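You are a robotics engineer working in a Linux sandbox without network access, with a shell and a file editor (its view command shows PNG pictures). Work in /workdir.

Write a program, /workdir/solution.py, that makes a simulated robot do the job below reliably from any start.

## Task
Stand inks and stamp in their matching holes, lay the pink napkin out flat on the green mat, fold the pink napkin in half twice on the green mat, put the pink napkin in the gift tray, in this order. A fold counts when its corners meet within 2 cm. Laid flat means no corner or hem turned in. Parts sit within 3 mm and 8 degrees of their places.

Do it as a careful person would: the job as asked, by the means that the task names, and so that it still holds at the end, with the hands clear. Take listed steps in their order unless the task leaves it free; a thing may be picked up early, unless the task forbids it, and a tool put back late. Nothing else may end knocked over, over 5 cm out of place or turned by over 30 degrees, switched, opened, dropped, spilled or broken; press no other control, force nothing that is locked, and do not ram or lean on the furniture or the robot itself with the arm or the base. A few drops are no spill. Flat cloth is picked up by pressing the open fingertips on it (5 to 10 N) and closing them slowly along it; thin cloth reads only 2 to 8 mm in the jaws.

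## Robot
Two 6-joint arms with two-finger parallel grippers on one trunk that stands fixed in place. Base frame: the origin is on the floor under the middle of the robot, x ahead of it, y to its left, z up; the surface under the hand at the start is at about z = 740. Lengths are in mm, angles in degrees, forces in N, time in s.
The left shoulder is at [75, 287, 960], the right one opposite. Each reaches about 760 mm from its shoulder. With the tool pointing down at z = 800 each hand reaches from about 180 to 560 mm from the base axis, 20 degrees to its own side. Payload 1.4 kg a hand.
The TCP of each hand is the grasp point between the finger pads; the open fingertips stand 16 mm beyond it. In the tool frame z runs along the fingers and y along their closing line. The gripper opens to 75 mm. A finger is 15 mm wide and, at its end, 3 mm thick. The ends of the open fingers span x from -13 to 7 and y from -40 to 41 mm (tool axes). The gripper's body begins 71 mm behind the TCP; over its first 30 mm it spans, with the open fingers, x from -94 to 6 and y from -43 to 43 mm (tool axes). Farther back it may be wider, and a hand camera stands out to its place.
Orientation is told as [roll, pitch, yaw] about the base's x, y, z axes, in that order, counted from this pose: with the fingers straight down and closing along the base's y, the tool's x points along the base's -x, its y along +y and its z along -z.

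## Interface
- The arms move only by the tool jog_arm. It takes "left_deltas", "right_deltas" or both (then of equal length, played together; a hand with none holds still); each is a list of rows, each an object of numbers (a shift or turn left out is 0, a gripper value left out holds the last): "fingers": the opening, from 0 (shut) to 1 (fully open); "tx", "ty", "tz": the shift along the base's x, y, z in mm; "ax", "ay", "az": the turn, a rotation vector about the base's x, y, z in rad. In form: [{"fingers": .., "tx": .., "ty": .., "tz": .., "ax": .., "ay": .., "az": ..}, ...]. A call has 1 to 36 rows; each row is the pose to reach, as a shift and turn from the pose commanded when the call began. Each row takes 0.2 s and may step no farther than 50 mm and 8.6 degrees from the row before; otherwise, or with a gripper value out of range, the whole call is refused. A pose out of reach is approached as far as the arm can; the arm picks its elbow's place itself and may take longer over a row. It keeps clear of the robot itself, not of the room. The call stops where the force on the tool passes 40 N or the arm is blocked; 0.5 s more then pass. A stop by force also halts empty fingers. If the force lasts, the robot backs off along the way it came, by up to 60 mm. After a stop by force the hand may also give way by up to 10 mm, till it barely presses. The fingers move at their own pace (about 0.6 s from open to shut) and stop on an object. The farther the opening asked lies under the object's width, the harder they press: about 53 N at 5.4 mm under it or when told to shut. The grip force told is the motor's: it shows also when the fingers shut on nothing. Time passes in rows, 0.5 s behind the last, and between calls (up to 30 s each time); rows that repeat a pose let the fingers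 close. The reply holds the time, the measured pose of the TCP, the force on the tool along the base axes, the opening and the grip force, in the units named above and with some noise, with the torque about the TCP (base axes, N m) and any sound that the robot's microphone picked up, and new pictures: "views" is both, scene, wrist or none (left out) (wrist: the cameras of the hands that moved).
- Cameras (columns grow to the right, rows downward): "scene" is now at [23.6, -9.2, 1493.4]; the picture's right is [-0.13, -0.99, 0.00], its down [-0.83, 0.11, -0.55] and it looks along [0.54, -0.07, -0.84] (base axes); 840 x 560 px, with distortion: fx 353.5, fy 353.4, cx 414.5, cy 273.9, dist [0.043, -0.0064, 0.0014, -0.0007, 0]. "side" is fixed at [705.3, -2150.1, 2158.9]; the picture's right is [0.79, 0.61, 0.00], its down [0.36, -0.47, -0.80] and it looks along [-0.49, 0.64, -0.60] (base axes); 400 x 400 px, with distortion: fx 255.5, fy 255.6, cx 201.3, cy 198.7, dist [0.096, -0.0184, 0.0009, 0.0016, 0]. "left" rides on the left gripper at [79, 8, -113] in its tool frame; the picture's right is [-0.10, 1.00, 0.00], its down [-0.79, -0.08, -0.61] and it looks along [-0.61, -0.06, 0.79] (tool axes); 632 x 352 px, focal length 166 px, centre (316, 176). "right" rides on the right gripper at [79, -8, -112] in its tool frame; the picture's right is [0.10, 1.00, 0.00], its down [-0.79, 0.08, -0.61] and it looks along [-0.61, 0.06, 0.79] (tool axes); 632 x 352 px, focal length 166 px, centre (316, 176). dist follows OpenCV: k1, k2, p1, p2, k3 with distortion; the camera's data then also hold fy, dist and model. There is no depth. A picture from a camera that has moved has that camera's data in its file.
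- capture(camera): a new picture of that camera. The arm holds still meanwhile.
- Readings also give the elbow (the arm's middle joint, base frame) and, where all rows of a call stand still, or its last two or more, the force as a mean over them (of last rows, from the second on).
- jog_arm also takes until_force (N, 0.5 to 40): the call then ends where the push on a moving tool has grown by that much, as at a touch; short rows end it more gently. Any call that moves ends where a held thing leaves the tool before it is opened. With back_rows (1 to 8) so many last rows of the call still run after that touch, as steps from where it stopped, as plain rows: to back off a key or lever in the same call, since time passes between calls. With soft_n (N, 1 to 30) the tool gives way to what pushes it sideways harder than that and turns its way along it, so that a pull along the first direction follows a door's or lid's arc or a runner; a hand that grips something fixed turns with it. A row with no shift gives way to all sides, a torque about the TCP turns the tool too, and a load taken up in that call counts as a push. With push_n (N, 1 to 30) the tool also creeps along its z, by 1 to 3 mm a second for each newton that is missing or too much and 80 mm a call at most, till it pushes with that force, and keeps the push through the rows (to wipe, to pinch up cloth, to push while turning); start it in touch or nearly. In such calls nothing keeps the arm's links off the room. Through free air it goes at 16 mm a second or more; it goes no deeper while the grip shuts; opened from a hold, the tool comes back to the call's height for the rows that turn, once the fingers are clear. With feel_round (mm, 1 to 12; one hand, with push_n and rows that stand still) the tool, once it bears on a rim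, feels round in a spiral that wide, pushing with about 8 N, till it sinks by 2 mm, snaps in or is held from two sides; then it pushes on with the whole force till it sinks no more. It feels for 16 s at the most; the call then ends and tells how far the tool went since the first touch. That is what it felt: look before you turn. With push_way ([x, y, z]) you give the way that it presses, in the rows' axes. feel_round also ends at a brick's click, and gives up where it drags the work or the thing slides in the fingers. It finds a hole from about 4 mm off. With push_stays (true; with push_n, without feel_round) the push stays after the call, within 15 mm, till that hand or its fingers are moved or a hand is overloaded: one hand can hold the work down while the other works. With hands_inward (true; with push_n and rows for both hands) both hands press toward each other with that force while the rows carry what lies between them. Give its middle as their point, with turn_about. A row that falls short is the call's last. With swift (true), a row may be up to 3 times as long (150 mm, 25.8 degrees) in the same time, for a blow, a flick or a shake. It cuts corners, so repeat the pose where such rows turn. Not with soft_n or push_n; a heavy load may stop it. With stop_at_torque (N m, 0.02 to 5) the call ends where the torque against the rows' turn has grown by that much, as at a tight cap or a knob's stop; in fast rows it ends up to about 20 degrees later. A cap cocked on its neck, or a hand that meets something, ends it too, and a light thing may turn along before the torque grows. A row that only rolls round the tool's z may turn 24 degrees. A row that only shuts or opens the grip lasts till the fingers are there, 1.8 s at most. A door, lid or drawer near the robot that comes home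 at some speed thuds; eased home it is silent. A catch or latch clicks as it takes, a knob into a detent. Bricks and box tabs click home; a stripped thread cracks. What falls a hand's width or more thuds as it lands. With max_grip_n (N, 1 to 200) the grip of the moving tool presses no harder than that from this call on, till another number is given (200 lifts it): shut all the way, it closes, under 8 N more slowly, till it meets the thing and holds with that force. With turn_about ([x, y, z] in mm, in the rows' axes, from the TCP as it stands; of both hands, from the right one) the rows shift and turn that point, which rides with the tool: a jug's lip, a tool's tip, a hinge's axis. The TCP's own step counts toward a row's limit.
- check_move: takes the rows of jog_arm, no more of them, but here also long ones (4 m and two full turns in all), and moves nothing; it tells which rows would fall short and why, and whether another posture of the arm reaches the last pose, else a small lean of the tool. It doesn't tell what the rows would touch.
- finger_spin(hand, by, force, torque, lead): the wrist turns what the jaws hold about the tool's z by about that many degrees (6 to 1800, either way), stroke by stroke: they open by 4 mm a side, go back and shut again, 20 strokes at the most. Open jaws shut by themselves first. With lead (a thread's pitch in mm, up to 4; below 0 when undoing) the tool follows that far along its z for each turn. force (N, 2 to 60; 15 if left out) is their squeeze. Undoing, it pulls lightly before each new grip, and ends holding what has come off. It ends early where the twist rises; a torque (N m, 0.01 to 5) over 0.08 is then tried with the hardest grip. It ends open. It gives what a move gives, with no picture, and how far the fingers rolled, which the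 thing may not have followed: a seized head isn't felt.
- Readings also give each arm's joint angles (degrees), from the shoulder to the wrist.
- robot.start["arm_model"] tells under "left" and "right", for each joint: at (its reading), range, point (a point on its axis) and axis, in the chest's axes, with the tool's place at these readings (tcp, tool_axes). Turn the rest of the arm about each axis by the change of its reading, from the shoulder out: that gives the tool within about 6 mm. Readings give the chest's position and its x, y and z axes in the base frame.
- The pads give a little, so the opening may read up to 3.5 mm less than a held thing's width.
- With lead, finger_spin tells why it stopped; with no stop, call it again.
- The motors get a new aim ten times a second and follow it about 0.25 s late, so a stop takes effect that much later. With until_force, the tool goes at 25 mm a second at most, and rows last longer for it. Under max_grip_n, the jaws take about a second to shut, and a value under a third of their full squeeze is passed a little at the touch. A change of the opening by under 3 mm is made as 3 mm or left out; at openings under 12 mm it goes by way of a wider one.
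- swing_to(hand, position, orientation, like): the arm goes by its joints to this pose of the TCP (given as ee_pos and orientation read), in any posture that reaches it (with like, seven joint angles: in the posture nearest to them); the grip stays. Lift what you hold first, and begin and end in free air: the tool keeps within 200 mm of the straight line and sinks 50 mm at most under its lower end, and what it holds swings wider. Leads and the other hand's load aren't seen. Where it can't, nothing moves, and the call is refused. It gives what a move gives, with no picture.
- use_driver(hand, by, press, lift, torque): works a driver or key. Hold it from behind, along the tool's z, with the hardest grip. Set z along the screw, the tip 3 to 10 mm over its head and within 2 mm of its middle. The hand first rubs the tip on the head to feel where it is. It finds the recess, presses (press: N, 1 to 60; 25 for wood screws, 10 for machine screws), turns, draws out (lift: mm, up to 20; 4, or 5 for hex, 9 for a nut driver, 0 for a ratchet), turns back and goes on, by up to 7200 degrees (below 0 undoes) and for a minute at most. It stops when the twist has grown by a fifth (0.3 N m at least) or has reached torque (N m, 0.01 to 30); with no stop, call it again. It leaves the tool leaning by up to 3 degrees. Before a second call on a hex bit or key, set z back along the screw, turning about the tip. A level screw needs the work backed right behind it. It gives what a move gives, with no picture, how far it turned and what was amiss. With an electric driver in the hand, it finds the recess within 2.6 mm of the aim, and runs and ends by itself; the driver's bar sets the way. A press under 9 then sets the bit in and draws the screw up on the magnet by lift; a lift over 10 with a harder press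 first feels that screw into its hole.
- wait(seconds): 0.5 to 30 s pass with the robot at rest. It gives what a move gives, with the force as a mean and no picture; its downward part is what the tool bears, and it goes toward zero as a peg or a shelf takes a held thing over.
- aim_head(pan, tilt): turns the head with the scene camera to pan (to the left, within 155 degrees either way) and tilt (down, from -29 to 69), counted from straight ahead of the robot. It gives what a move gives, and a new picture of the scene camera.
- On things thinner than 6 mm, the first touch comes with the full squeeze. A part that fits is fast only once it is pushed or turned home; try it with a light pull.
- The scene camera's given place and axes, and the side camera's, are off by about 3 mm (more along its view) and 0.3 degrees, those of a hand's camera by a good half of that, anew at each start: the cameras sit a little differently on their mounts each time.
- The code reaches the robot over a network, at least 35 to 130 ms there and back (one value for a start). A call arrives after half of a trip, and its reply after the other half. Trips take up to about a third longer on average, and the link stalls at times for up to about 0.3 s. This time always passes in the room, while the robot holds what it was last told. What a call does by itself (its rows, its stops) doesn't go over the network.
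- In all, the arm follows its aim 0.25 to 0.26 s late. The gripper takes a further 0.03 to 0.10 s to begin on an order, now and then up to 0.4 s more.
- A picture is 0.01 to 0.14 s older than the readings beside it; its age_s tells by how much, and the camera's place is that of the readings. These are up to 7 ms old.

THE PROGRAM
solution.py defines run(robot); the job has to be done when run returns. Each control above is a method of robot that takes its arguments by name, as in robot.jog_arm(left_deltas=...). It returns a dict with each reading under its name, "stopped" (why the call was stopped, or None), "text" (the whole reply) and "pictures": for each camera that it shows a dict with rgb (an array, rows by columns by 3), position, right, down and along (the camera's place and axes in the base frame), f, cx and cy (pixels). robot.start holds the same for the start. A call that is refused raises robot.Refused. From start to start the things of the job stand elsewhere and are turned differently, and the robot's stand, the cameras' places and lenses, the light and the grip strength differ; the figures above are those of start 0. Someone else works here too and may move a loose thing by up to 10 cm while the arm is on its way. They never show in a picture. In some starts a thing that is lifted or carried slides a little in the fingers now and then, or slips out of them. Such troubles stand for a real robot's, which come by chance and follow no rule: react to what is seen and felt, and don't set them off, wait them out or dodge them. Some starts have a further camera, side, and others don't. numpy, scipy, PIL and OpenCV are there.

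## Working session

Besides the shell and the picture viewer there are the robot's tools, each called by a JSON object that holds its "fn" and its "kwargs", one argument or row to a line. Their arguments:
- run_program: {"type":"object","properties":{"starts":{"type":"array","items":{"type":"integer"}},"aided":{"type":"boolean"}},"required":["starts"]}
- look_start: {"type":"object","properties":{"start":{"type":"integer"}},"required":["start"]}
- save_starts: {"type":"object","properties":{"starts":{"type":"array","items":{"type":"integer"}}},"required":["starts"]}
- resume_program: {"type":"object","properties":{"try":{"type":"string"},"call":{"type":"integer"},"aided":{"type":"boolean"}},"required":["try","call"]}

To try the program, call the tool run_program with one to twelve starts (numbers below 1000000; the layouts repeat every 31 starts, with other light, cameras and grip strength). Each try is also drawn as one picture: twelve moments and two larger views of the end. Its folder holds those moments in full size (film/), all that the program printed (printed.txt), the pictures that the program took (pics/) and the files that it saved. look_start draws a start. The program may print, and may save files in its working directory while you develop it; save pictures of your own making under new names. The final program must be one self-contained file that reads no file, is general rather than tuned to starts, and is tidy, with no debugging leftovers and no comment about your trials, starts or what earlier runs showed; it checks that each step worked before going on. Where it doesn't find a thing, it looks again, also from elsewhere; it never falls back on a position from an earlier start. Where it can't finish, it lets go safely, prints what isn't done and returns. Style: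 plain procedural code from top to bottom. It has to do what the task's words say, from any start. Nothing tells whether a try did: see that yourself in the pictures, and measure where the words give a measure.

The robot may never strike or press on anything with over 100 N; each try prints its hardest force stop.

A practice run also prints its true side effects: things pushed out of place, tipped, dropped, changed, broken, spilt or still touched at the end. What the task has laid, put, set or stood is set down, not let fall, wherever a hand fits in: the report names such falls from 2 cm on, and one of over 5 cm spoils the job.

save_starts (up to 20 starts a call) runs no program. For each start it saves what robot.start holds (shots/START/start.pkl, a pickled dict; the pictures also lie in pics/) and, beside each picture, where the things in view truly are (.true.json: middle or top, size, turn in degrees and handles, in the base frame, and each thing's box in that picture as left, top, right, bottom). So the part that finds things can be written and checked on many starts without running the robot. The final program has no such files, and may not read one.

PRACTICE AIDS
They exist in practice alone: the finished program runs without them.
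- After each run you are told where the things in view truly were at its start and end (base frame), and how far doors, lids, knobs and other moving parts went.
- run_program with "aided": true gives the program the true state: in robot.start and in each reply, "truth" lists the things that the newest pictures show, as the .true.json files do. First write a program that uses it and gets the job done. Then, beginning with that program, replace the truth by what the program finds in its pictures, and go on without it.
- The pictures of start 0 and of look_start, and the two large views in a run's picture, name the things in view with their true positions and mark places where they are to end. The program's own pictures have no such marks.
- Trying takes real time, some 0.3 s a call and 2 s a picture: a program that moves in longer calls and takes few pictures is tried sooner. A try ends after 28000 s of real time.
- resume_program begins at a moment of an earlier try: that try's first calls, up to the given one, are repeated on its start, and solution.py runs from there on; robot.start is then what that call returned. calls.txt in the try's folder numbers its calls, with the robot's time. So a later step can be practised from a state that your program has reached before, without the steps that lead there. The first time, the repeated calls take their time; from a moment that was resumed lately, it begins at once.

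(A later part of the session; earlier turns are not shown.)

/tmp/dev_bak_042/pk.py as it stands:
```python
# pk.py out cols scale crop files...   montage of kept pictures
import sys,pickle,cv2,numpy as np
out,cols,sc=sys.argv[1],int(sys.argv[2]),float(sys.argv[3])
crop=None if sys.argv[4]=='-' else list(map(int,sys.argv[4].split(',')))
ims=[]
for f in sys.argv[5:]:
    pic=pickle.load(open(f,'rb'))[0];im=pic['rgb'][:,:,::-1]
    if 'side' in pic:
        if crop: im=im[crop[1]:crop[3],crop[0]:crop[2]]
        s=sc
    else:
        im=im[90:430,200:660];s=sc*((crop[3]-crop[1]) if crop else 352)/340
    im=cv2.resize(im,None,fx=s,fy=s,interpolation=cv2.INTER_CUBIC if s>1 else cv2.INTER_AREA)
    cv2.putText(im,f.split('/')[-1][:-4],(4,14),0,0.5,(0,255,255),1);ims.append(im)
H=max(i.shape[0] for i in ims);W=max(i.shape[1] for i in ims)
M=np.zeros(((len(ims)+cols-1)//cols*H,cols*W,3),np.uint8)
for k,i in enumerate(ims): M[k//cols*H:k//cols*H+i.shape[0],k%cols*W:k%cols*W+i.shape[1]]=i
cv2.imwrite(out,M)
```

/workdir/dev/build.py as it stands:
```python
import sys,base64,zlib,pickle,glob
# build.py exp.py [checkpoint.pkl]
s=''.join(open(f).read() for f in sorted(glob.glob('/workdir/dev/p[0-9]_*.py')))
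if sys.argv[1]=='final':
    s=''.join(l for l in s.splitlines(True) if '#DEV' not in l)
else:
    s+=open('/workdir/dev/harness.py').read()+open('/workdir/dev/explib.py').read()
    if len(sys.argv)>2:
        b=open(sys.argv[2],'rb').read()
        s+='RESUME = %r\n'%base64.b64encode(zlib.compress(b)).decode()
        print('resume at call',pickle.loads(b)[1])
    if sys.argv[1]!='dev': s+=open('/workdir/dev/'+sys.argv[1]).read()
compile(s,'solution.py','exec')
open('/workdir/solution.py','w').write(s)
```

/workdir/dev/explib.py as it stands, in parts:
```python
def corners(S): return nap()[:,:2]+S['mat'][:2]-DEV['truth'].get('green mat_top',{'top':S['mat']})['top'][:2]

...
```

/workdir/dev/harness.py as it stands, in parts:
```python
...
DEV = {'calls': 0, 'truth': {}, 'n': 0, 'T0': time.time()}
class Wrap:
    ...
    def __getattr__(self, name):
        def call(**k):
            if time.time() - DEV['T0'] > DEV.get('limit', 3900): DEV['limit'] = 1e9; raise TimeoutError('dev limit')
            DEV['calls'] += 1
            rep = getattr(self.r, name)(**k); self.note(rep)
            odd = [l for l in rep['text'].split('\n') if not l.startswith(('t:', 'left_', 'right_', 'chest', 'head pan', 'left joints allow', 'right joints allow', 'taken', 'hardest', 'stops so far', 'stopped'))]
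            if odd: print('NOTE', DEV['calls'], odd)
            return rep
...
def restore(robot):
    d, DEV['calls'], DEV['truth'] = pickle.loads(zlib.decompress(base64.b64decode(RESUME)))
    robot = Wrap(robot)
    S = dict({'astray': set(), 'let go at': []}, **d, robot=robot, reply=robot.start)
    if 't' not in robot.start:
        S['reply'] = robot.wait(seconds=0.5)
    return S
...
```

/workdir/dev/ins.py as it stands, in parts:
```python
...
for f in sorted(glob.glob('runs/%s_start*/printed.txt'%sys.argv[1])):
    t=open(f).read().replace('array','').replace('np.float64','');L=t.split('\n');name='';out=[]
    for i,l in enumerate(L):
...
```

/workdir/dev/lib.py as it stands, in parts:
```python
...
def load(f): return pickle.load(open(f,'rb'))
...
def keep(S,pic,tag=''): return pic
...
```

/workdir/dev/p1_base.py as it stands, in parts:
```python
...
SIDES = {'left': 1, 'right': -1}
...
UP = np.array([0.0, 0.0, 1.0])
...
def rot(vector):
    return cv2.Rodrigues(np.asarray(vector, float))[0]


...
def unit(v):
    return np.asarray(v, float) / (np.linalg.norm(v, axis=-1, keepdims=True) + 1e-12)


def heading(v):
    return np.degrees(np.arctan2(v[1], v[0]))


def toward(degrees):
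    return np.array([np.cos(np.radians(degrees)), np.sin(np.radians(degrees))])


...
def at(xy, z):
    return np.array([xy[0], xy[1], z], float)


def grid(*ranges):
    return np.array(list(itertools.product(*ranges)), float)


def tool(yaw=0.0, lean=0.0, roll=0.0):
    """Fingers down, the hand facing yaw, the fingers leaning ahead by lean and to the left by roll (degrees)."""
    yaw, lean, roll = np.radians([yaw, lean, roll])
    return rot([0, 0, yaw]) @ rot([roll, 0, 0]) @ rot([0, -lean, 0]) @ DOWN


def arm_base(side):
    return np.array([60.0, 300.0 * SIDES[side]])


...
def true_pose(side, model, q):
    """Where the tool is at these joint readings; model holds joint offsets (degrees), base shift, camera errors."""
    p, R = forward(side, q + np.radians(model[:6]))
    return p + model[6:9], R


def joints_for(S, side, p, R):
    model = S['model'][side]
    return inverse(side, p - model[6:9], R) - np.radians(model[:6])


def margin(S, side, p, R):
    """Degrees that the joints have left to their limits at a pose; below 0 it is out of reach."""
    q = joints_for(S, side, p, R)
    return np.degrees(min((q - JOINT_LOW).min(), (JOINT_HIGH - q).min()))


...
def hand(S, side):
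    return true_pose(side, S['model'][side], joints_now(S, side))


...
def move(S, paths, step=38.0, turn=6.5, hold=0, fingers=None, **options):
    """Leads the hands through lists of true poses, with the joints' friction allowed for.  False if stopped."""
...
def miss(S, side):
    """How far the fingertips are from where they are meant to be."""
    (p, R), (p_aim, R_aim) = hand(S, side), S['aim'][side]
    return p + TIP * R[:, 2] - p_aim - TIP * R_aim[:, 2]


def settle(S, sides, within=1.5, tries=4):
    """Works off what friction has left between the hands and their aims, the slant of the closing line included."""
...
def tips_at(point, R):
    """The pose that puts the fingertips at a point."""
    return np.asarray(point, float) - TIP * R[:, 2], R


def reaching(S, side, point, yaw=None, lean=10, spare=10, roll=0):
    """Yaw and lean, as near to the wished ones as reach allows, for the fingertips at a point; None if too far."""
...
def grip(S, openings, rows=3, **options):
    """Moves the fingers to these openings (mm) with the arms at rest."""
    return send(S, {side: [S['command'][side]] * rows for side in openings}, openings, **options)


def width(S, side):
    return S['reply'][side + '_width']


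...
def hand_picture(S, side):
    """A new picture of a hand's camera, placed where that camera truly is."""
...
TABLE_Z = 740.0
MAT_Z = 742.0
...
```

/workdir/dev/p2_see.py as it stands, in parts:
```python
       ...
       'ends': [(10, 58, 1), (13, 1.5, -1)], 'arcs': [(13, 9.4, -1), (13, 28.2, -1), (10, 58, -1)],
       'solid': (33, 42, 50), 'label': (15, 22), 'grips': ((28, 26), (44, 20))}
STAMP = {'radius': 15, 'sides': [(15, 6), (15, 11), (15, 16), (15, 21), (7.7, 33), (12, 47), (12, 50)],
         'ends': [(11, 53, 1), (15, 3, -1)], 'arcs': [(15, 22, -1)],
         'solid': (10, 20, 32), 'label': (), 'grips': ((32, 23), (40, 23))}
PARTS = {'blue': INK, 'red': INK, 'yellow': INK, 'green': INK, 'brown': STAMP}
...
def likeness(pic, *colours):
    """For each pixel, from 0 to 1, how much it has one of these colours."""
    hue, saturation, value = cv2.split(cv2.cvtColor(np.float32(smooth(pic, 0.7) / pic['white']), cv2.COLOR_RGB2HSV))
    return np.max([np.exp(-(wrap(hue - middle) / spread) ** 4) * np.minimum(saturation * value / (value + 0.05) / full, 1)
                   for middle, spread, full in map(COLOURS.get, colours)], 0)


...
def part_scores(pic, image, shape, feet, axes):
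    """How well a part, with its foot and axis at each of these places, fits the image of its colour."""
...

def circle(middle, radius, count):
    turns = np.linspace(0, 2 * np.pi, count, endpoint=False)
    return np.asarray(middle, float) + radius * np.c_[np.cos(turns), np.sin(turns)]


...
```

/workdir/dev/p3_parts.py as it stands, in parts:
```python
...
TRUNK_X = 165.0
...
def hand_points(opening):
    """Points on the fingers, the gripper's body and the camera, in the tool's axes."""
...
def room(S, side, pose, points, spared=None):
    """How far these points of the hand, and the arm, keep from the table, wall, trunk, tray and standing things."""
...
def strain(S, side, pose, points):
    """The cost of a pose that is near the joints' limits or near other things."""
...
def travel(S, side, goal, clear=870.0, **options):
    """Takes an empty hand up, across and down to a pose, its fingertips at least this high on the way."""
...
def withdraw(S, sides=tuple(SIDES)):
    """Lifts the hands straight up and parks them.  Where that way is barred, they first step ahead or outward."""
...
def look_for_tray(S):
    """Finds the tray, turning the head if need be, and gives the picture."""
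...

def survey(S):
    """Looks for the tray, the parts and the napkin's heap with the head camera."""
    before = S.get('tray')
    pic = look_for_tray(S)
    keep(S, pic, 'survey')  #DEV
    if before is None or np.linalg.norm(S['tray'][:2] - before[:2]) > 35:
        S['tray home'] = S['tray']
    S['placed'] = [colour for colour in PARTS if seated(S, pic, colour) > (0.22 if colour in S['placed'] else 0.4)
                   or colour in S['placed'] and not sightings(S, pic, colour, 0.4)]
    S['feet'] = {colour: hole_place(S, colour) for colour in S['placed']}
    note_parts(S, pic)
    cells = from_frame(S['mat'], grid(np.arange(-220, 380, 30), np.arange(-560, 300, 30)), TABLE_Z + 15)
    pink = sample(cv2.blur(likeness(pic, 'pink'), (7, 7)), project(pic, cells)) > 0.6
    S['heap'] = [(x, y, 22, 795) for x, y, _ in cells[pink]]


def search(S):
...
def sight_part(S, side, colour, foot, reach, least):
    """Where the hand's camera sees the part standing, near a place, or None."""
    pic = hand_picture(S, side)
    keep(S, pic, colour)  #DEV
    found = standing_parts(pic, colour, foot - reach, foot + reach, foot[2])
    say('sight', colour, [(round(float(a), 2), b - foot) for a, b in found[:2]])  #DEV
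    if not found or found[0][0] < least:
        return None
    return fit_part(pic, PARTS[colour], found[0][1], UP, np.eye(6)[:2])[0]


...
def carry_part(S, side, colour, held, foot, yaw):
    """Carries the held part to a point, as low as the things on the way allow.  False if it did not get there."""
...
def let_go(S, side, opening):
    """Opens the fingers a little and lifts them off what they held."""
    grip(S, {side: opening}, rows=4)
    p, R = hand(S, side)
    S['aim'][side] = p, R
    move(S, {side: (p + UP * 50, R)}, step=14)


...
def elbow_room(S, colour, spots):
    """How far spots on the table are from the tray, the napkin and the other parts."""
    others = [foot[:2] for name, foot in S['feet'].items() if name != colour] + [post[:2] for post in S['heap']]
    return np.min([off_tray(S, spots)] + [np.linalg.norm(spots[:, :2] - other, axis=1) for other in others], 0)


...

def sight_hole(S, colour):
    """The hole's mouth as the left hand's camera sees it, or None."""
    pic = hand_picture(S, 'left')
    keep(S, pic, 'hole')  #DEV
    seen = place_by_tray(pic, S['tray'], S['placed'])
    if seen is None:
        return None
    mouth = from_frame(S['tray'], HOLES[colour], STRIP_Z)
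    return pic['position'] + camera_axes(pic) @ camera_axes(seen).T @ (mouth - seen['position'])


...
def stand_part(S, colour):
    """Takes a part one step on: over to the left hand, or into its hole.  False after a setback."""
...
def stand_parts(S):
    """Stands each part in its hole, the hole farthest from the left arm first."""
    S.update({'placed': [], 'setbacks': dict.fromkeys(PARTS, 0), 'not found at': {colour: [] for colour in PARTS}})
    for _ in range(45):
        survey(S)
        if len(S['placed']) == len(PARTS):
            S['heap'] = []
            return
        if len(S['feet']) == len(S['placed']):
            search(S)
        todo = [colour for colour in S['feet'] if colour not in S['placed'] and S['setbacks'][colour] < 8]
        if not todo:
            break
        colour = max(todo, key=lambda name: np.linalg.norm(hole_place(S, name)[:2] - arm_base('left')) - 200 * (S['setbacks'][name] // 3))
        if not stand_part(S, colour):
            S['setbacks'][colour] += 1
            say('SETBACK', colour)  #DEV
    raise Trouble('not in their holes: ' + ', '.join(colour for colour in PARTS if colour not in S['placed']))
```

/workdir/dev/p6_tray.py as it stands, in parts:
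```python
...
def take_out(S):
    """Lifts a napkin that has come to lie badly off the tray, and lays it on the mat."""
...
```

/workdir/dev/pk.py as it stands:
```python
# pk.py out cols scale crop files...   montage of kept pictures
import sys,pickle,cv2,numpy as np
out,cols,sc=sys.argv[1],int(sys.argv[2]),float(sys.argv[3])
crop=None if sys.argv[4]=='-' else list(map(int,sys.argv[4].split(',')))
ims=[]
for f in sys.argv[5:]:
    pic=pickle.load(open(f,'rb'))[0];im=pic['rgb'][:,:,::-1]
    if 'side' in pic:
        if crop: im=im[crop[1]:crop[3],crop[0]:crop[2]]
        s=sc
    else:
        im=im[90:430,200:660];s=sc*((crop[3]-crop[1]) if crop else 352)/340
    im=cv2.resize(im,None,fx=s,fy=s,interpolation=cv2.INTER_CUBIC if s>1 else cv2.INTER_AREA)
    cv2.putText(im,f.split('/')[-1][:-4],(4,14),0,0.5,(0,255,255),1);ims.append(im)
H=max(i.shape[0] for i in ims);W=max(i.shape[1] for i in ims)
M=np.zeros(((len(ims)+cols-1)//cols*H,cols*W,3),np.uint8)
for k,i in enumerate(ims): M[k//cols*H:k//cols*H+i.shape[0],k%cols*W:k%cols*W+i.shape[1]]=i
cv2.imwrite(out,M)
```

```bash
cd /workdir/dev; python3 - <<'E'
s=open('p2_see.py').read()
s=s.replace('''def circle(middle''','''def best_pose(pics, colour, near, lying):
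    """The (score, foot, axis) with which a part, standing or lying near a place, best fits several pictures together."""
    shape, images = PARTS[colour], [likeness(pic, colour) for pic in pics]
    best = np.r_[near[:2], 0]
    for size, turns in ((4, np.arange(0, 360, 12)), (0.5, np.arange(-10, 11, 2))):
        trials = best + grid(size * np.arange(-10, 11), size * np.arange(-10, 11), np.radians(turns) if lying else [0])
        axes = np.c_[np.cos(trials[:, 2]), np.sin(trials[:, 2]), 0 * trials[:, 2]] if lying else np.tile(UP, (len(trials), 1))
        feet = np.c_[trials[:, :2], np.full(len(trials), near[2])] + lying * (shape['radius'] * UP - 28 * axes)
        scores = np.mean([part_scores(pic, image, shape, feet, axes) for pic, image in zip(pics, images)], 0)
        best = trials[scores.argmax()]
    return scores.max(), feet[scores.argmax()], axes[scores.argmax()]


def circle(middle''')
open('p2_see.py','w').write(s)
E
cat > t35.py <<'E'
exec(open('/workdir/dev/lib.py').read())
NAMES = dict(blue='blue ink bottle', red='red ink bottle', yellow='yellow ink bottle', green='green ink bottle', brown='snowflake stamp')
for d in ('070_start19','070_start5','070_start0'):
  fs=sorted(glob.glob('runs/%s/p???_*.pkl'%d))
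  for a,b in zip(fs,fs[1:]):
    c=b.split('_')[-1][:-4]
    if a.endswith('survey.pkl') and c in NAMES:
        h,T,_,_,mat=load(a);w=load(b)[0];t=T[NAMES[c]];off=mat[:2]-T['green mat_top']['top'][:2]
        near=at(np.array(t['centre'][:2])+off+[8,-8],741);t0=time.time()
        R=[best_pose(p,c,near,l) for p in ([h],[w],[h,w]) for l in (False,True)]
        print(b[5:],t['tilt'],np.round([100*r[0] for r in R]),(R[5][1]+29*R[5][2])[:2]-t['centre'][:2]-off,round(heading(R[5][2])),round(heading(R[3][2])),round(time.time()-t0,1))
E
cd ..; python3 dev/t35.py; python3 dev/pk.py /tmp/a.png 3 1 - runs/070_start19/p266* runs/070_start19/p268* runs/070_start19/p299*
```

```text
070_start19/p031_right_brown.pkl 0 [64. 40. 61. 35. 59. 35.] [12.4 -7.9] -26 -48 0.4
070_start19/p050_left_brown.pkl 0 [32. 23. 53. 40. 36. 27.] [ 10.1 -15.8] -56 -42 0.4
070_start19/p085_right_green.pkl 0 [64. 55. 63. 45. 58. 34.] [ 16.5 -26.1] 120 160 0.4
070_start19/p103_left_green.pkl 0 [50. 48. 74. 41. 51. 24.] [25.  -4.2] 164 114 0.5
070_start19/p141_right_yellow.pkl 0 [64. 54. 72. 42. 65. 31.] [ 22.3 -19.8] 136 174 0.4
070_start19/p161_left_yellow.pkl 0 [60. 51. 78. 38. 51. 25.] [27.  -4.7] 164 142 0.4
070_start19/p196_right_red.pkl 5 [62. 52. 58. 46. 60. 27.] [-0.2  8.6] -70 46 0.4
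070_start19/p214_left_red.pkl 0 [65. 54. 65. 51. 54. 27.] [27.5 -0. ] -178 122 0.4
070_start19/p249_right_blue.pkl 0 [64. 54. 67. 42. 60. 35.] [ 19.9 -23.7] 130 162 0.5
070_start19/p268_left_blue.pkl 90 [50. 85. 41. 74. 29. 55.] [ 1.2 -2.9] 146 142 0.4
070_start19/p282_left_blue.pkl 90 [51. 85. 42. 80. 28. 57.] [-1.3 -4.9] 142 142 0.4
070_start19/p299_left_blue.pkl 90 [51. 85. 25. 81. 25. 54.] [ 0.7 -1.4] 140 142 0.4
070_start19/p315_left_blue.pkl 90 [51. 84. 43. 77. 28. 52.] [ 1.2 -2. ] 148 142 0.4
070_start19/p333_left_blue.pkl 90 [51. 85. 43. 77. 26. 50.] [ 1.2 -2.5] 148 142 0.4
070_start19/p345_left_blue.pkl 90 [51. 85. 41. 75. 29. 54.] [ 1.2 -2.9] 146 140 0.4
070_start19/p363_left_blue.pkl 90 [50. 85. 44. 78. 25. 51.] [ 1.2 -2.5] 148 142 0.4
070_start19/p375_left_blue.pkl 90 [51. 85. 34. 73. 27. 54.] [ 1.2 -2.5] 148 142 0.4
070_start5/p031_right_blue.pkl 0 [54. 50. 56. 45. 54. 27.] [ 18.9 -20.2] 126 -172 0.4
070_start5/p050_left_blue.pkl 0 [65. 62. 82. 37. 64. 30.] [27.  -1.4] 176 142 0.5
070_start5/p086_right_red.pkl 0 [65. 59. 60. 49. 60. 33.] [ 24.3 -17.3] 138 -158 0.4
070_start5/p107_left_red.pkl 0 [65. 56. 72. 37. 56. 28.] [28.   0.5] -178 140 0.4
070_start5/p145_right_yellow.pkl 0 [60. 52. 68. 49. 60. 31.] [ 22.8 -20.8] 138 -174 0.4
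070_start5/p167_left_yellow.pkl 0 [59. 51. 72. 38. 51. 25.] [29.  -3.4] 174 120 0.4
070_start5/p201_right_green.pkl 0 [60. 58. 54. 41. 51. 35.] [ 20.4 -23.2] 130 176 0.5
070_start5/p220_left_green.pkl 0 [49. 47. 75. 35. 55. 24.] [23.1 -6.1] 158 116 0.5
070_start5/p258_right_brown.pkl 0 [60. 41.  0.  2. 30. 20.] [  5.4 -13.4] -64 28 0.4
070_start5/p262_right_brown.pkl 0 [65. 43. 51. 28. 58. 34.] [12.9 -5.9] -22 42 0.4
070_start5/p282_left_brown.pkl 0 [28. 22. 46. 38. 34. 28.] [ 11.1 -15.3] -50 -50 0.4
070_start0/p031_right_blue.pkl 0 [63. 53. 66. 45. 62. 31.] [ 26.3 -23.8] 134 168 0.5
070_start0/p053_left_blue.pkl 0 [64. 57. 82. 37. 73. 29.] [27.  -1.4] 176 146 0.4
070_start0/p092_right_red.pkl 0 [68. 58. 66. 49. 65. 31.] [ 23.9 -23.7] 126 -176 0.4
070_start0/p110_left_red.pkl 0 [65. 57. 71. 49. 68. 30.] [26.5 -2.4] 172 134 0.4
070_start0/p143_right_yellow.pkl 0 [66. 52. 68. 38. 64. 31.] [ 29.2 -19.4] 146 174 0.4
070_start0/p163_left_yellow.pkl 0 [64. 55. 75. 51. 68. 30.] [27.1 -8.1] 158 138 0.4
070_start0/p200_right_green.pkl 0 [73. 57. 56. 50. 53. 40.] [ 21.9 -30.2] 130 152 0.5
070_start0/p220_left_green.pkl 0 [56. 47. 78. 42. 67. 25.] [27.1  5.1] -158 140 0.5
070_start0/p254_right_brown.pkl 0 [61. 41. 53. 43. 47. 30.] [15.4  7.9] 22 26 0.4
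070_start0/p273_left_brown.pkl 0 [45. 30. 47. 45. 43. 34.] [ 11.6 -12.8] -50 -48 0.4
```

View /tmp/a.png

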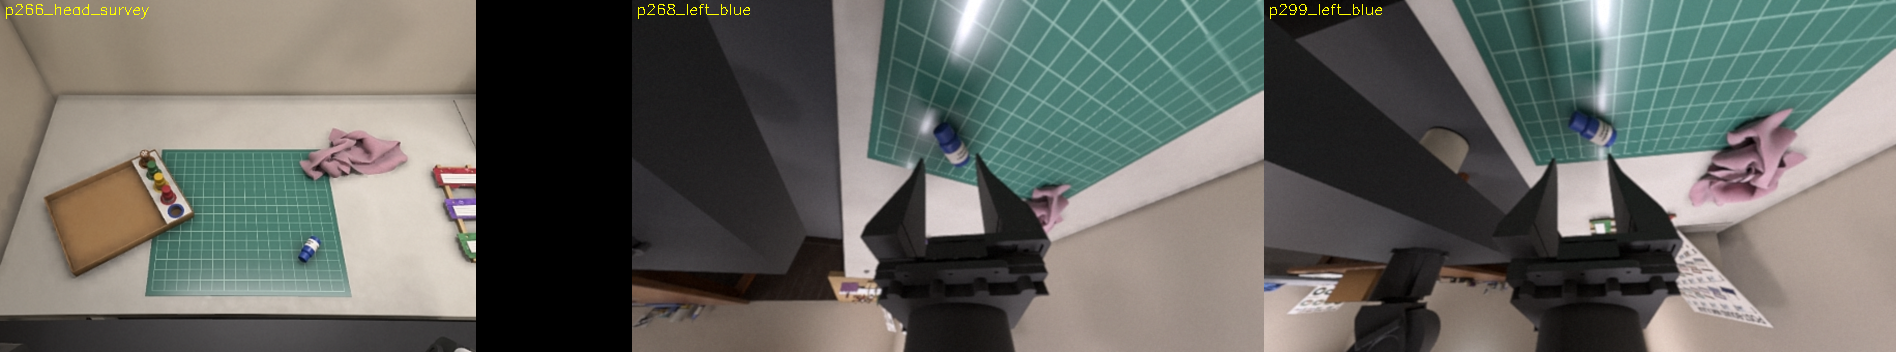

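```bash
cd /workdir/dev; python3 - <<'E'
def put(s,a,b,new):
    i=s.index(a);j=s.index(b,i) if b else len(s);return s[:i]+new+s[j:]
s=open('p2_see.py').read()
s=put(s,'def best_pose(','def circle(','''def lying_part(pic, colour, near, bias):
    """The foot and axis of a part that lies on its side near a place, or None unless that fits bias times better than standing."""
    shape, image, fits = PARTS[colour], likeness(pic, colour), []
    for lying in (False, True):
        best = np.r_[near[:2], 0]
        for size, turns in ((4, np.arange(0, 360, 12)), (0.5, np.arange(-10, 11, 2))):
            trials = best + grid(size * np.arange(-10, 11), size * np.arange(-10, 11), np.radians(turns) if lying else [0])
            axes = np.c_[lying * np.cos(trials[:, 2]), lying * np.sin(trials[:, 2]), np.full(len(trials), not lying)]
            feet = np.c_[trials[:, :2], np.full(len(trials), TABLE_Z + 1)] + lying * (shape['radius'] * UP - 28 * axes)
            scores = part_scores(pic, image, shape, feet, axes)
            best = trials[scores.argmax()]
        fits.append(scores.max())
    say('lying?', colour, np.round(fits, 2).tolist())  #DEV
    return (feet[scores.argmax()], axes[scores.argmax()]) if fits[1] > max(bias * fits[0], 0.25) else None


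''')
s=s.replace("'grips': ((28, 26), (44, 20))}","'grips': ((28, 26), (44, 20)), 'lying grip': (28, 26)}").replace("'grips': ((32, 23), (40, 23))}","'grips': ((32, 23), (40, 23)), 'lying grip': (44, 23)}")
open('p2_see.py','w').write(s)
s=open('p3_parts.py').read()
s=s.replace('''    """Looks for the tray, the parts and the napkin's heap with the head camera."""''','''    """Looks for the tray, the parts and the napkin's heap with the head camera, and gives the picture."""''')
s=s.replace("    S['heap'] = [(x, y, 22, 795) for x, y, _ in cells[pink]]\n","    S['heap'] = [(x, y, 22, 795) for x, y, _ in cells[pink]]\n    return pic\n")
s=s.replace('''def sight_hole(''','''def astride(colour, foot, axis, way, lean):
    """The pose for gripping a lying part, facing its top (way 1) or its foot (-1)."""
    R = tool(heading(way * axis), lean)
    return tips_at(foot + PARTS[colour]['lying grip'][0] * axis + 5 * R[:, 2], R)


def stand_up(S, colour, foot, axis):
    """Grips a part that lies on its side and turns it upright; where no hand can, one turns it round on the table."""
    size, options = PARTS[colour]['lying grip'][1], []
    points, clear = hand_points(size + 22), dict(S, feet={name: spot for name, spot in S['feet'].items() if name != colour})
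    for side, (way, lean, tilt) in itertools.product(SIDES, ((1, -40, 90), (-1, 42, -90), *grid([-1, 1], [-15, 5, 25], [0]))):
        p, R = astride(colour, foot, axis, way, lean)
        cost = max(strain(clear, side, (p + UP * z, R), points) for z in (0, 60)) + 40 * (tilt == 0)
        middle = at(foot + 28 * axis, TABLE_Z + 1)
        for spot, turn in itertools.product(middle + grid([0, -40, 40], [0, -40, 40], [0]), range(-90, 91, 30)):
            yaw = heading(spot[:2] - arm_base(side)) + turn
            about = rot([0, 0, np.radians(yaw)]) @ rot([0, -np.radians(tilt), 0]) @ rot([0, 0, -np.radians(heading(way * axis))])
            end = spot + (tilt == 0) * (PARTS[colour]['radius'] * UP - 28 * about @ axis)
            if cost < np.inf and elbow_room(clear, colour, spot[None])[0] > 35 and spot[0] > TRUNK_X + 60 and (tilt or abs(turn) == 90):
                goal = end + about @ (p - foot), about @ R
                extra = max(strain(clear, side, (goal[0] + UP * z, goal[1]), points) for z in (0, 60))
                options.append((cost + extra + np.linalg.norm(spot - middle) / 10 + 5 * S['dice'].random(), side, way, lean, end, about))
    cost, side, way, lean, end, about = min(options, key=lambda option: option[0], default=[np.inf] * 6)
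    say('stand up', colour, foot, round(heading(axis)), cost, side, way, lean, end)  #DEV
    p, R = astride(colour, foot, axis, way, lean) if cost < 200 else (None, None)
    if p is None or not travel(S, side, (p + UP * 60, R), hold=2, fingers={side: size + 22}):
        return
    seen = lying_part(keep(S, hand_picture(S, side), 'lying'), colour, foot + 28 * axis, 1.0)
    if seen is None or seen[1] @ axis < 0.9:
        return
    p, R = astride(colour, *seen, way, lean)
    move(S, {side: (p + UP * 30, R)}, step=20, hold=1)
    settle(S, [side], 2, 3)
    move(S, {side: (p, R)}, step=10, hold=1)
    settle(S, [side], 2, 2)
    grip(S, {side: [size + 12, size + 4, 0, 0, 0]}, rows=5)
    say('gripped lying', width(S, side), miss(S, side))  #DEV
    if abs(width(S, side) - size) < 7:
        p, R = hand(S, side)
        about = about @ rot([0, 0, np.radians(heading(axis) - heading(seen[1]))])
        start, goal = (p + UP * 60, R), (end + about @ (p - seen[0]), about @ R)
        way = [true_pose(side, S['model'][side], q) for q in np.linspace(joints_for(S, side, *start), joints_for(S, side, goal[0] + UP * 60, goal[1]), 6)]
        if move(S, {side: way}, step=20, turn=5, hold=1) and move(S, {side: (goal[0] + UP * 12, goal[1])}, step=12, hold=1):
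            settle(S, [side], 2, 2)
        p, R = S['aim'][side]
        move(S, {side: (at(p, goal[0][2] - 4), R)}, step=6, hold=2)
    let_go(S, side, size + 24)


def sight_hole(''')
s=s.replace("        survey(S)\n        if len(S['placed']) == len(PARTS)","        pic = survey(S)\n        if len(S['placed']) == len(PARTS)")
s=s.replace('''        if not stand_part(S, colour):
''','''        if fallen := lying_part(pic, colour, S['feet'][colour], 1.12 + 9 * (S['setbacks'][colour] % 4 == 3)):
            stand_up(S, colour, *fallen)
        if fallen or not stand_part(S, colour):
''')
s=s.replace("lying_part(keep(S, hand_picture(S, side), 'lying'), colour","lying_part(pic, colour").replace("    seen = lying_part(pic, colour","    pic = hand_picture(S, side)\n    keep(S, pic, 'lying')  #DEV\n    seen = lying_part(pic, colour")
open('p3_parts.py','w').write(s)
E
cat > t36.py <<'E'
exec(open('/workdir/dev/lib.py').read())
S0=load('/workdir/runs/070_start19/ck_parts.pkl')[0]
S=dict(S0,feet={},heap=[]);print(S['tray'],S['mat'])
class Out(Exception): pass
def say(*a):
    if a[0]=='stand up': raise Out(a[4:8])
for xy in [(230,-220),(260,-350),(350,-400),(330,-180),(330,0),(400,-300),(450,-100)]:
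    out=[];t=time.time()
    for h in range(0,360,30):
        ax=at(toward(h),0)
        try: stand_up(S,'blue',at(xy,754)-28*ax,ax)
        except Out as o: c,s,w,l=o.args[0];out.append('%3d%s%+d'%(min(c,999),s[0],l) if c<np.inf else '   -   ')
    print(xy,' '.join(out),round((time.time()-t)/12,1))
E
cd ..; python3 dev/t36.py
```

```text
[444.5 240.    0.5] [429.6 -51.9  -0. ]
(230, -220)   6r-40   0l-40   6r-40  12r-40  44r-15  41r-15  44r-15  44r-15  44r-15   7r+42   7r-40   4r-40 0.1
(260, -350)   4r-40   2r-40   0r-40   1r-40  40r+5  42r-15  44r-15  42r-15  40r-15   1r-40   3r-40   4r-40 0.0
(350, -400)  40r-15   4r-40   1r-40   0r-40   1r+42   0r+42   5r+42   1r+42   0r-40   0r-40  40r+25  41r+5 0.1
(330, -180)  42r-15  41r+25  40r-15   0r-40   2r-40   2r-40   1l-40  40r-15   1r+42   1r+42   2r-40   3r-40 0.1
(330, 0)  40r-15  40l+5  40r+25   1l+42   2l+42   1r-40  40l+5   0l-40   1r+42   0r+42   1r-40   0r-40 0.1
(400, -300)  40r+25  40r+25   4r-40   0r-40   0r-40   0r+42   1r+42   0r+42   0r-40   0r-40   3r-40  40r+25 0.1
(450, -100)  40r+5  41r+5   1l-40  40r+25   0r-40   0r-40   3r+42   1r+42   1r+42   1r+42   1r-40  41r-15 0.1
```

```bash
cd /workdir/dev; python3 - <<'E'
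s=open('p3_parts.py').read()
s=s.replace("if fallen := lying_part(pic, colour, S['feet'][colour], 1.12 + 9 * (S['setbacks'][colour] % 4 == 3)):","if fallen := S['setbacks'][colour] % 4 < 3 and lying_part(pic, colour, S['feet'][colour], 1.12):")
s=s.replace("        way = [true_pose(side, S['model'][side], q) for q in np.linspace(joints_for(S, side, *start), joints_for(S, side, goal[0] + UP * 60, goal[1]), 6)]\n        if move(S, {side: way}, step=20","        angles = np.linspace(joints_for(S, side, *start), joints_for(S, side, goal[0] + UP * 60, goal[1]), 6)\n        if move(S, {side: [true_pose(side, S['model'][side], q) for q in angles]}, step=20")
open('p3_parts.py','w').write(s)
s=open('harness.py').read()
s=s.replace("DEV.get('limit', 3900)","DEV.get('limit', 3300)")
open('harness.py','w').write(s)
E
cat >> explib.py <<'E'
def closeups(S,line):
    try:
        C=corners(S);c=line.mean(0);spots=[C.mean(0)] if np.ptp(C,axis=0).max()<120 else [C[C[:,1].argmin()],C[C[:,1].argmax()]]
        for xy in spots:
            side='right' if len(spots)==1 or xy[1]<c[1] else 'left'
            for lean in (0,28)[:3-len(spots)]:
                p=at(xy+8*unit(c-xy),MAT_Z+32);f=reaching(S,side,p,heading(c-xy),lean,5)
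                if f and room(S,side,tips_at(p,tool(*f)),hand_points(75))>5:
                    travel(S,side,tips_at(p,tool(*f)),hold=2,fingers={side:75});keep(S,hand_picture(S,side),'close')
            withdraw(S,[side])
    except TimeoutError: raise
    except Exception: print(traceback.format_exc())
E
cat > exp53.py <<'E'
_set_down=set_down
def set_down(S,side,colour,held,foot,yaw):
    if 'drop' not in DEV:
        DEV['rng']=np.random.default_rng(int(abs(S['robot'].start['left_ee_pos'][0])*10));DEV['drop']=int(DEV['rng'].integers(0,9))
    DEV['drop']-=1
    if DEV['drop']!=-1: return _set_down(S,side,colour,held,foot,yaw)
    carry_part(S,side,colour,held,foot+UP*16,yaw);p,R=S['aim'][side];T=rot(np.radians(38)*at(toward(DEV['rng'].uniform(0,360)),0))
    if min(margin(S,side,p,T@R),room(S,side,(p,T@R),hand_points(60),colour))<3: T=T.T
    if min(margin(S,side,p,T@R),room(S,side,(p,T@R),hand_points(60),colour))>3: move(S,{side:(p,T@R)},hold=1)
    say('DROPPED',colour);let_go(S,side,70)
_pack=pack_napkin
def pack_napkin(S,undone):
    _pack(S,undone);say('FINISHED',undone)
    while time.time()-DEV['T0']<2400:
        take_out(S);_pack(S,undone);say('FINISHED',undone)
E
cat > exp54.py <<'E'
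def run(robot):
    S=restore(robot);look_for_tray(S)
    try: pack_napkin(S,[])
    except Trouble as t: print(t)
E
python3 build.py exp54.py ../runs/070_start3/ck_parts.pkl; cd ..; ls runs/070_start3/*head* | tr '\n' ' ' | sed 's/runs.070_start3.//g' | cut -c1-1500
```

```text
resume at call 327
p029_head_survey.pkl p051_head_survey.pkl p091_head_survey.pkl p1003_head_spread.pkl p1014_head_pull.pkl p1026_head_pull.pkl p1048_head_spread.pkl p1060_head_pull.pkl p1072_head_pull.pkl p1089_head_open.pkl p1111_head_spread.pkl p1123_head_pull.pkl p1135_head_pull.pkl p114_head_survey.pkl p1155_head_spread.pkl p148_head_survey.pkl p170_head_survey.pkl p208_head_survey.pkl p226_head_survey.pkl p266_head_survey.pkl p289_head_survey.pkl p327_head_survey.pkl p345_head_.pkl p357_head_kite.pkl p379_head_chord.pkl p384_head_open.pkl p402_head_spread.pkl p428_head_fold1.pkl p468_head_fold2.pkl p469_head_fold2.pkl p484_head_kite.pkl p500_head_kite.pkl p527_head_chord.pkl p532_head_open.pkl p551_head_spread.pkl p563_head_pull.pkl p575_head_pull.pkl p598_head_spread.pkl p610_head_pull.pkl p621_head_pull.pkl p645_head_spread.pkl p657_head_pull.pkl p669_head_pull.pkl p686_head_spread.pkl p698_head_pull.pkl p709_head_pull.pkl p723_head_open.pkl p742_head_spread.pkl p754_head_pull.pkl p765_head_pull.pkl p783_head_spread.pkl p795_head_pull.pkl p806_head_pull.pkl p825_head_spread.pkl p835_head_pull.pkl p850_head_pull.pkl p869_head_spread.pkl p881_head_pull.pkl p893_head_pull.pkl p905_head_open.pkl p910_head_spread.pkl p921_head_pull.pkl p933_head_pull.pkl p958_head_spread.pkl p969_head_pull.pkl p981_head_pull.pkl 
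```

```bash
cd /workdir; d=runs/070_start3; A="$d/p345* $d/p345* $d/p345* $d/p345* $d/p345* $d/p345* $d/p345* $d/p357* $d/p379* $d/p384* $d/p532* $d/p551* $d/p563* $d/p575* $d/p598* $d/p610* $d/p621* $d/p645* $d/p657* $d/p669* $d/p686* $d/p698* $d/p709* $d/p402* $d/p402* $d/p428* $d/p428* $d/p468*"; (time timeout 200 python3 dev/mock.py $d/ck_parts.pkl $A) 2>&1 | sed 's/array//g; s/np.float64//g; s/  */ /g' | grep -v "open 0\." | cut -c1-230 | head -110
```

```text
[329 0s r0] RESULT None [116 116 124 170 238 100] area 0.243 rough inf depth [ 3. 47. 8. -2.]
[347 37s r1] pinch 34 6 [('r', [688, -305, 2, 33])] [[[-54, 1]], [[-49, -1]], [[-40, 0]], [[-47, 6]]] [1.5]
[352 52s r1] kite [ 415. -295.9 1.6] 319.73289531582907
[373 91s r1] pinch 34 6 [('r', [670, -419, -12, 30])] [[[-52, -6]], [[-54, -2]], [[-45, 3]], [[-52, 1]]] [1.5]
[377 106s r1] kite [ 415. -295.9 1.6] 319.7328953158291
[377 106s r1] shoulder [ 552.2 -244.6] 110 111 118 999
[377 106s r1] shoulder [ 657.4 -461.2] 298 -40 79 999
[377 106s r1] shoulder [ 699.7 -275.4] 256 146 91 999
[377 106s r2] shoulder [ 586.7 -193.6] 119 171 87 999
[382 112s r2] RESULT open [116 116 124 170 238 100] area 0.243 rough inf depth [ 3. 47. 8. -2.]
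[400 148s r2] pinch 34 6 [('r', [688, -305, 2, 33])] [[[-54, 1]], [[-49, -1]], [[-40, 0]], [[-47, 6]]] [1.5]
[405 164s r2] kite [ 415. -295.9 1.6] 319.73289531582907
[426 203s r2] pinch 34 6 [('r', [670, -419, -12, 30])] [[[-52, -6]], [[-54, -2]], [[-45, 3]], [[-52, 1]]] [1.5]
[430 217s r3] kite [ 415. -295.9 1.6] 319.7328953158291
[430 217s r3] shoulder [ 552.2 -244.6] 110 111 118 999
[430 217s r3] shoulder [ 657.4 -461.2] 298 -40 79 999
[430 217s r3] shoulder [ 699.7 -275.4] 256 146 91 999
[430 217s r3] shoulder [ 586.7 -193.6] 119 171 87 999
[435 223s r3] RESULT open [116 116 124 170 238 100] area 0.413 rough inf depth [-122. -184. -279. -237.]
[453 256s r3] pinch 34 6 [('r', [515, 4, 37, 15])] [[[-39, -1]], [[-41, -1]], [[-31, -1]], [[-35, 4]]] [1.5]
[458 270s r3] kite [ 415. -295.9 1.6] 488.0879045985792
[458 270s r3] shoulder [ 663.3 -148.5] 259 -147 67 779
[458 270s r3] shoulder [439.4 161.4] 413 203 89 63
[458 270s r3] shoulder [ 362.2 -116.4] 134 129 88 29
[476 301s r3] pinch 34 6 [('l', [391, -96, -54, 9])] [[[-29, -1]], [[-37, 0]], [[-31, -2]], [[-35, -2]]] [1.5]
[476 301s r3] lay out -1 [642.1 -24.9 3.1] 95 {'left': 0, 'right': 0} 70
[501 338s r4] RESULT open [116 116 124 170 238 100] area 0.782 rough inf depth [ -49. -164. -287. -136.]
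[501 338s r4] edge 20 [17, 28, 62, 340] [(0, 378), (0, 253)]
[520 369s r4] pinch 34 8 [('l', [447, 131, -16, 3]), ('r', [382, -90, -16, 3])] [[[-23, 6], [-13, -23]], [[-7, 4], [-3, -9]], [[-2, 2], [-1, -3]], [[-2, -1], [-2, 0]]] [1.5, 1.5]
[520 369s r4] lay out 1.0 [310.1 -24.9 0. ] 105 {'left': (1.2423714535038073), 'right': (1.2423714535038073)} 50
[541 401s r4] RESULT hang [116 116 124 170 238 100] area 0.918 rough 31.6 depth [ -21. -137. -254. -98.]
[541 401s r4] edge 75 [46, 65, 72, 74] [(0, 351), (0, 154)]
[560 432s r4] pinch 34 8 [('l', [372, 52, 18, 3]), ('r', [451, -188, 18, 3])] [[[-10, 24], [-24, -2]], [[-1, 10], [-8, -2]], [[0, 3], [-2, -2]], [[-2, 0], [-2, 2]]] [1.5, 1.5]
[560 432s r4] lay out 1.0 [310.1 -24.9 0. ] 123 {'left': (-0.571765453665904), 'right': (-0.571765453665904)} 0
[569 453s r4] RESULT spread [116 116 124 170 238 100] area 0.929 rough 22.2 depth [ -54. -134. -258. -166.]
[569 453s r4] pull 1 [425.1 -43.9 -0.1] [500.1 -24.9 0. ] {'left': (([563.6, 54.8]), np.int64(0), 21), 'right': (([ 526.5, -172.6]), np.int64(0), 3)}
[578 470s r5] pulled [([-17.7, 12.3, 0. ]), ([-16.2, -4.6, 0. ])]
[581 476s r5] RESULT pull [116 116 124 170 238 100] area 0.975 rough 19.2 depth [ -17. -132. -249. -107.]
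[581 476s r5] edge 50 [35, 53, 54, 65] [(0, 299), (0, 52)]
[600 520s r5] pinch 34 8 [('l', [630, 85, -4, 30]), ('r', [621, -164, -4, 21])] [[[-60, 14], [-52, -14]], [[-57, 16], [-47, -20]], [[-50, 17], [-42, -14]], [[-56, 20], [-48, -16]]] [1.5, 1.5]
[600 520s r5] lay out -1.0 [642.1 -24.9 3.1] 122 {'left': (-1.9188690099725534), 'right': (-1.9188690099725534)} 0
[609 542s r5] RESULT spread [116 116 124 170 238 100] area 0.992 rough 18.2 depth [ -25. -141. -261. -126.]
[609 542s r5] pull 1 [466.3 -30.5 -0. ] [500.1 -24.9 0. ] {'left': (([595.6, 85.5]), np.int64(0), 24), 'right': (([ 587.8, -150.5]), np.int64(0), 15)}
[618 559s r5] pulled [([-24.5, 14.7, 0. ]), ([-12.1, -9.3, 0. ])]
[621 565s r5] RESULT pull [116 116 124 170 238 100] area 0.952 rough 19.2 depth [ -39. -156. -272. -118.]
[621 565s r5] stroke [ 399.6 -119.9] [ 324.7 -194. ] ((3.666666666666667), 'right', 'left', {'right': (([ 399.6, -119.9]), (-45.28818844356937), (0.0), (-20.0)), 'left': (([520.4, -0.3]), (-33.11789822009358), 18)}) depth [ -39. -
[638 597s r5] RESULT stroke [116 116 124 170 238 100] area 0.975 rough 18.3 depth [ -43. -159. -278. -132.]
[638 597s r5] edge 42 [33, 41, 44, 44] [(0, 425), (0, 280)]
[657 626s r5] pinch 34 8 [('l', [323, 107, 2, 3]), ('r', [338, -122, 2, 3])] [[[-14, 16], [-18, -15]], [[-3, 7], [-5, -7]], [[-1, 2], [-2, -2]], [[0, 0], [1, 2]]] [1.5, 1.5]
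[657 626s r5] lay out 1.0 [310.1 -24.9 0. ] 103 {'left': (-1.8554825946345375), 'right': (-1.8554825946345375)} 50
[678 659s r6] RESULT spread [116 116 124 170 238 100] area 0.975 rough 17.8 depth [ -37. -153. -272. -120.]
[678 659s r6] pull -1 [487.2 -20.8 -0. ] [452.1 -24.9 0. ] {'left': (([357.3, 103.9]), np.int64(0), 3), 'right': (([ 366. , -138.7]), np.int64(0), 3)}
[687 674s r6] pulled [([-1.6, 3.7, 0. ]), ([-3.5, -2.4, 0. ])]
[690 678s r6] RESULT pull [116 116 124 170 238 100] area 0.950 rough 19.2 depth [ -35. -151. -269. -124.]
[690 678s r6] stroke [591.4 57.3] [660. 159.4] ((5.500000000000002), 'left', 'right', {'left': (([591.4, 57.3]), (-33.90825993244957), (30.0), (30.0)), 'right': (([ 463.1, -133.6]), (22.42886114210847), 3)}) depth [ -35. -151. -26
[706 707s r6] RESULT stroke [116 116 124 170 238 100] area 0.980 rough 18.0 depth [ -35. -152. -271. -129.]
[706 707s r6] edge 46 [32, 49, 49, 50] [(0, 287), (0, 67)]
[725 750s r6] pinch 34 8 [('l', [610, 74, -1, 27]), ('r', [609, -146, -1, 21])] [[[-56, 18], [-52, -14]], [[-52, 20], [-40, -17]], [[-45, 20], [-35, -11]], [[-51, 24], [-41, -13]]] [1.5, 1.5]
[725 750s r6] lay out -1.0 [642.1 -24.9 3.1] 99 {'left': (-0.6399511388570147), 'right': (-0.6399511388570147)} 50
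[746 784s r6] RESULT spread [116 116 124 170 238 100] area 0.977 rough 17.8 depth [ -33. -149. -266. -116.]
[746 784s r6] pull -1 [486.8 -25.2 -0. ] [452.1 -24.9 0. ] {'left': (([356.9, 101.5]), np.int64(0), 3), 'right': (([ 364.4, -142.6]), np.int64(0), 3)}
[755 799s r6] pulled [([-1.8, 3.4, 0. ]), ([-3.3, -2.7, 0. ])]
[758 803s r6] RESULT pull [116 116 124 170 238 100] area 0.951 rough 23.3 depth [ -34. -151. -265. -113.]
[758 803s r7] edge 47 [33, 47, 50, 57] [(0, 399), (0, 254)]
[777 832s r7] pinch 34 8 [('l', [356, 100, 0, 3]), ('r', [363, -129, 0, 3])] [[[-16, 15], [-18, -15]], [[-4, 7], [-5, -7]], [[-1, 2], [-2, -2]], [[-1, 0], [0, 2]]] [1.5, 1.5]
[777 832s r7] lay out -1.0 [642.1 -24.9 3.1] 103 {'left': (-1.6534657608224563), 'right': (-1.6534657608224563)} 50
[798 866s r7] RESULT flip [116 116 124 170 238 100] area 0.983 rough 23.9 depth [ -27. -143. -261. -121.]
[798 866s r7] stroke [585.9 56.7] [646.4 149. ] ((4.717268436494344), 'left', 'right', {'left': (([585.9, 56.7]), (-33.23963401290375), (18.0), (30.0)), 'right': (([ 443.4, -160.8]), (19.95920403011323), 3)}) depth [ -27. -143. -2
[814 894s r7] RESULT stroke [116 116 124 170 238 100] area 0.977 rough 18.6 depth [ -29. -146. -260. -111.]
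[814 894s r7] edge 43 [26, 39, 44, 78] [(0, 280), (0, 66)]
[833 939s r7] pinch 34 8 [('l', [629, 65, 0, 33]), ('r', [629, -152, 0, 24])] [[[-61, 21], [-56, -12]], [[-54, 22], [-48, -17]], [[-46, 22], [-42, -11]], [[-52, 26], [-49, -14]]] [1.5, 1.5]
[833 939s r7] lay out -1.0 [642.1 -24.9 3.1] 97 {'left': (-0.025495579692289994), 'right': (-0.025495579692289994)} 50
[854 972s r7] RESULT spread [116 116 124 170 238 100] area 0.990 rough 4.5 depth [ -33. -148. -271. -144.]
[854 972s r9] checkpoint flat854
[854 972s r9] fold 10 [450. -20.6 -2.2] [411.1 54.1 -45. ] {'left': [136.0, -80.0, 1.0], 'right': [-136.0, 90.0, 1.0]}
[854 972s r9] before [[160, 179, 235, 262], [-186, -302, -413, -244]] [ 2 4 -1 -1] [38.0, 38.0]
[862 988s r9] centred left 132.5 132.5
[863 989s r9] centred right 132.5 132.5
[880 1014s r9] pinch 44 7 [('l', [455, 115, -82, 1]), ('r', [445, -157, 88, 1])] [[[-8, -23], [-5, 26]], [[-2, -7], [-1, 8]], [[-1, -2], [0, 2]], [[-3, -1], [-2, 1]]] [1.5, 1.5]
[880 1014s r9] pinched [[160, 179, 235, 262], [-186, -302, -413, -244]] [ 2 4 -1 -1] [1.5, 1.5]
[883 1021s r9] hanging [[325, 416, 533, 438], [-53, -125, -168, -27]] [ 2 4 -1 -1] [1.5, 1.5]
[885 1024s r9] laid [[325, 416, 533, 438], [-53, -125, -168, -27]] [ 2 4 -1 -1] [1.5, 1.5]
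[892 1035s r9] JUDGE fold1 [116 170 124 116 238 100] rect [159 318] area 221 sides [161 316 152 314] [[325, 416, 533, 438], [-53, -125, -168, -27]] [ 2 4 -1 -1]
[892 1035s r9] checkpoint fold1_892
[899 1058s r9] RESULT fold1 [116 116 124 170 238 100] area 0.509 rough inf depth [-136. -214. -334. -251.]
[899 1058s r9] edge 20 [18, 19, 276, 277] [(0, 415), (0, 278)]
[915 1083s r9] pinch 34 8 [('l', [341, 109, -1, 3]), ('r', [334, -143, -1, 3])] [[[-16, 15], [-17, -15]], [[-4, 7], [-5, -6]], [[-1, 2], [-1, -2]]] [1.5, 1.5]
[915 1083s r9] lay out 1.0 [310.1 -24.9 0. ] 115 {'left': (0.8648200774025554), 'right': (0.8648200774025554)} 50
[936 1115s r9] RESULT hang [116 116 124 170 238 100] area 0.242 rough inf depth [-157. -246. -369. -274.]
[951 1139s r10] pinch 34 6 [('r', [409, 26, 47, 3])] [[[-22, 0]], [[-7, -2]], [[-2, -2]]] [1.5]
[956 1153s r10] kite [ 415. -295.9 1.6] 353.4784661956614
[956 1153s r10] shoulder [ 465.9 -134.4] 161 -66 109 52
[956 1153s r10] shoulder [514.3 -44.7] 249 -117 148 4
[956 1153s r10] shoulder [516.1 -1.8] 292 -120 119 4
[974 1185s r10] pinch 34 6 [('l', [488, -20, -33, 12])] [[[-35, 4]], [[-45, 6]], [[-35, 4]], [[-40, 0]]] [1.5]
[974 1185s r10] lay out -1 [642.1 -24.9 3.1] 125 {'left': 0, 'right': 0} 70
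[999 1222s r10] RESULT open [116 116 124 170 238 100] area 0.242 rough inf depth [-157. -246. -369. -274.]
[1014 1246s r11] pinch 34 6 [('r', [409, 26, 47, 3])] [[[-22, 0]], [[-7, -2]], [[-2, -2]]] [1.5]
[1019 1260s r11] kite [ 415. -295.9 1.6] 353.4784661956614
[1019 1260s r11] shoulder [ 465.9 -134.4] 161 -66 109 52
[1019 1260s r11] shoulder [514.3 -44.7] 249 -117 148 4
[1019 1260s r11] shoulder [516.1 -1.8] 292 -120 119 4
[1037 1291s r11] pinch 34 6 [('l', [488, -20, -33, 12])] [[[-35, 4]], [[-45, 6]], [[-35, 4]], [[-40, 0]]] [1.5]
[1037 1291s r11] lay out -1 [642.1 -24.9 3.1] 125 {'left': 0, 'right': 0} 70
[1062 1329s r11] RESULT open [116 116 124 170 238 100] area 0.242 rough inf depth [-157. -246. -369. -274.]
[1077 1352s r11] pinch 34 6 [('r', [409, 26, 47, 3])] [[[-22, 0]], [[-7, -2]], [[-2, -2]]] [1.5]
[1082 1366s r11] kite [ 415. -295.9 1.6] 353.4784661956614
[1082 1366s r11] shoulder [ 465.9 -134.4] 161 -66 109 52
[1082 1366s r11] shoulder [514.3 -44.7] 249 -117 148 4
[1082 1366s r11] shoulder [516.1 -1.8] 292 -120 119 4
```

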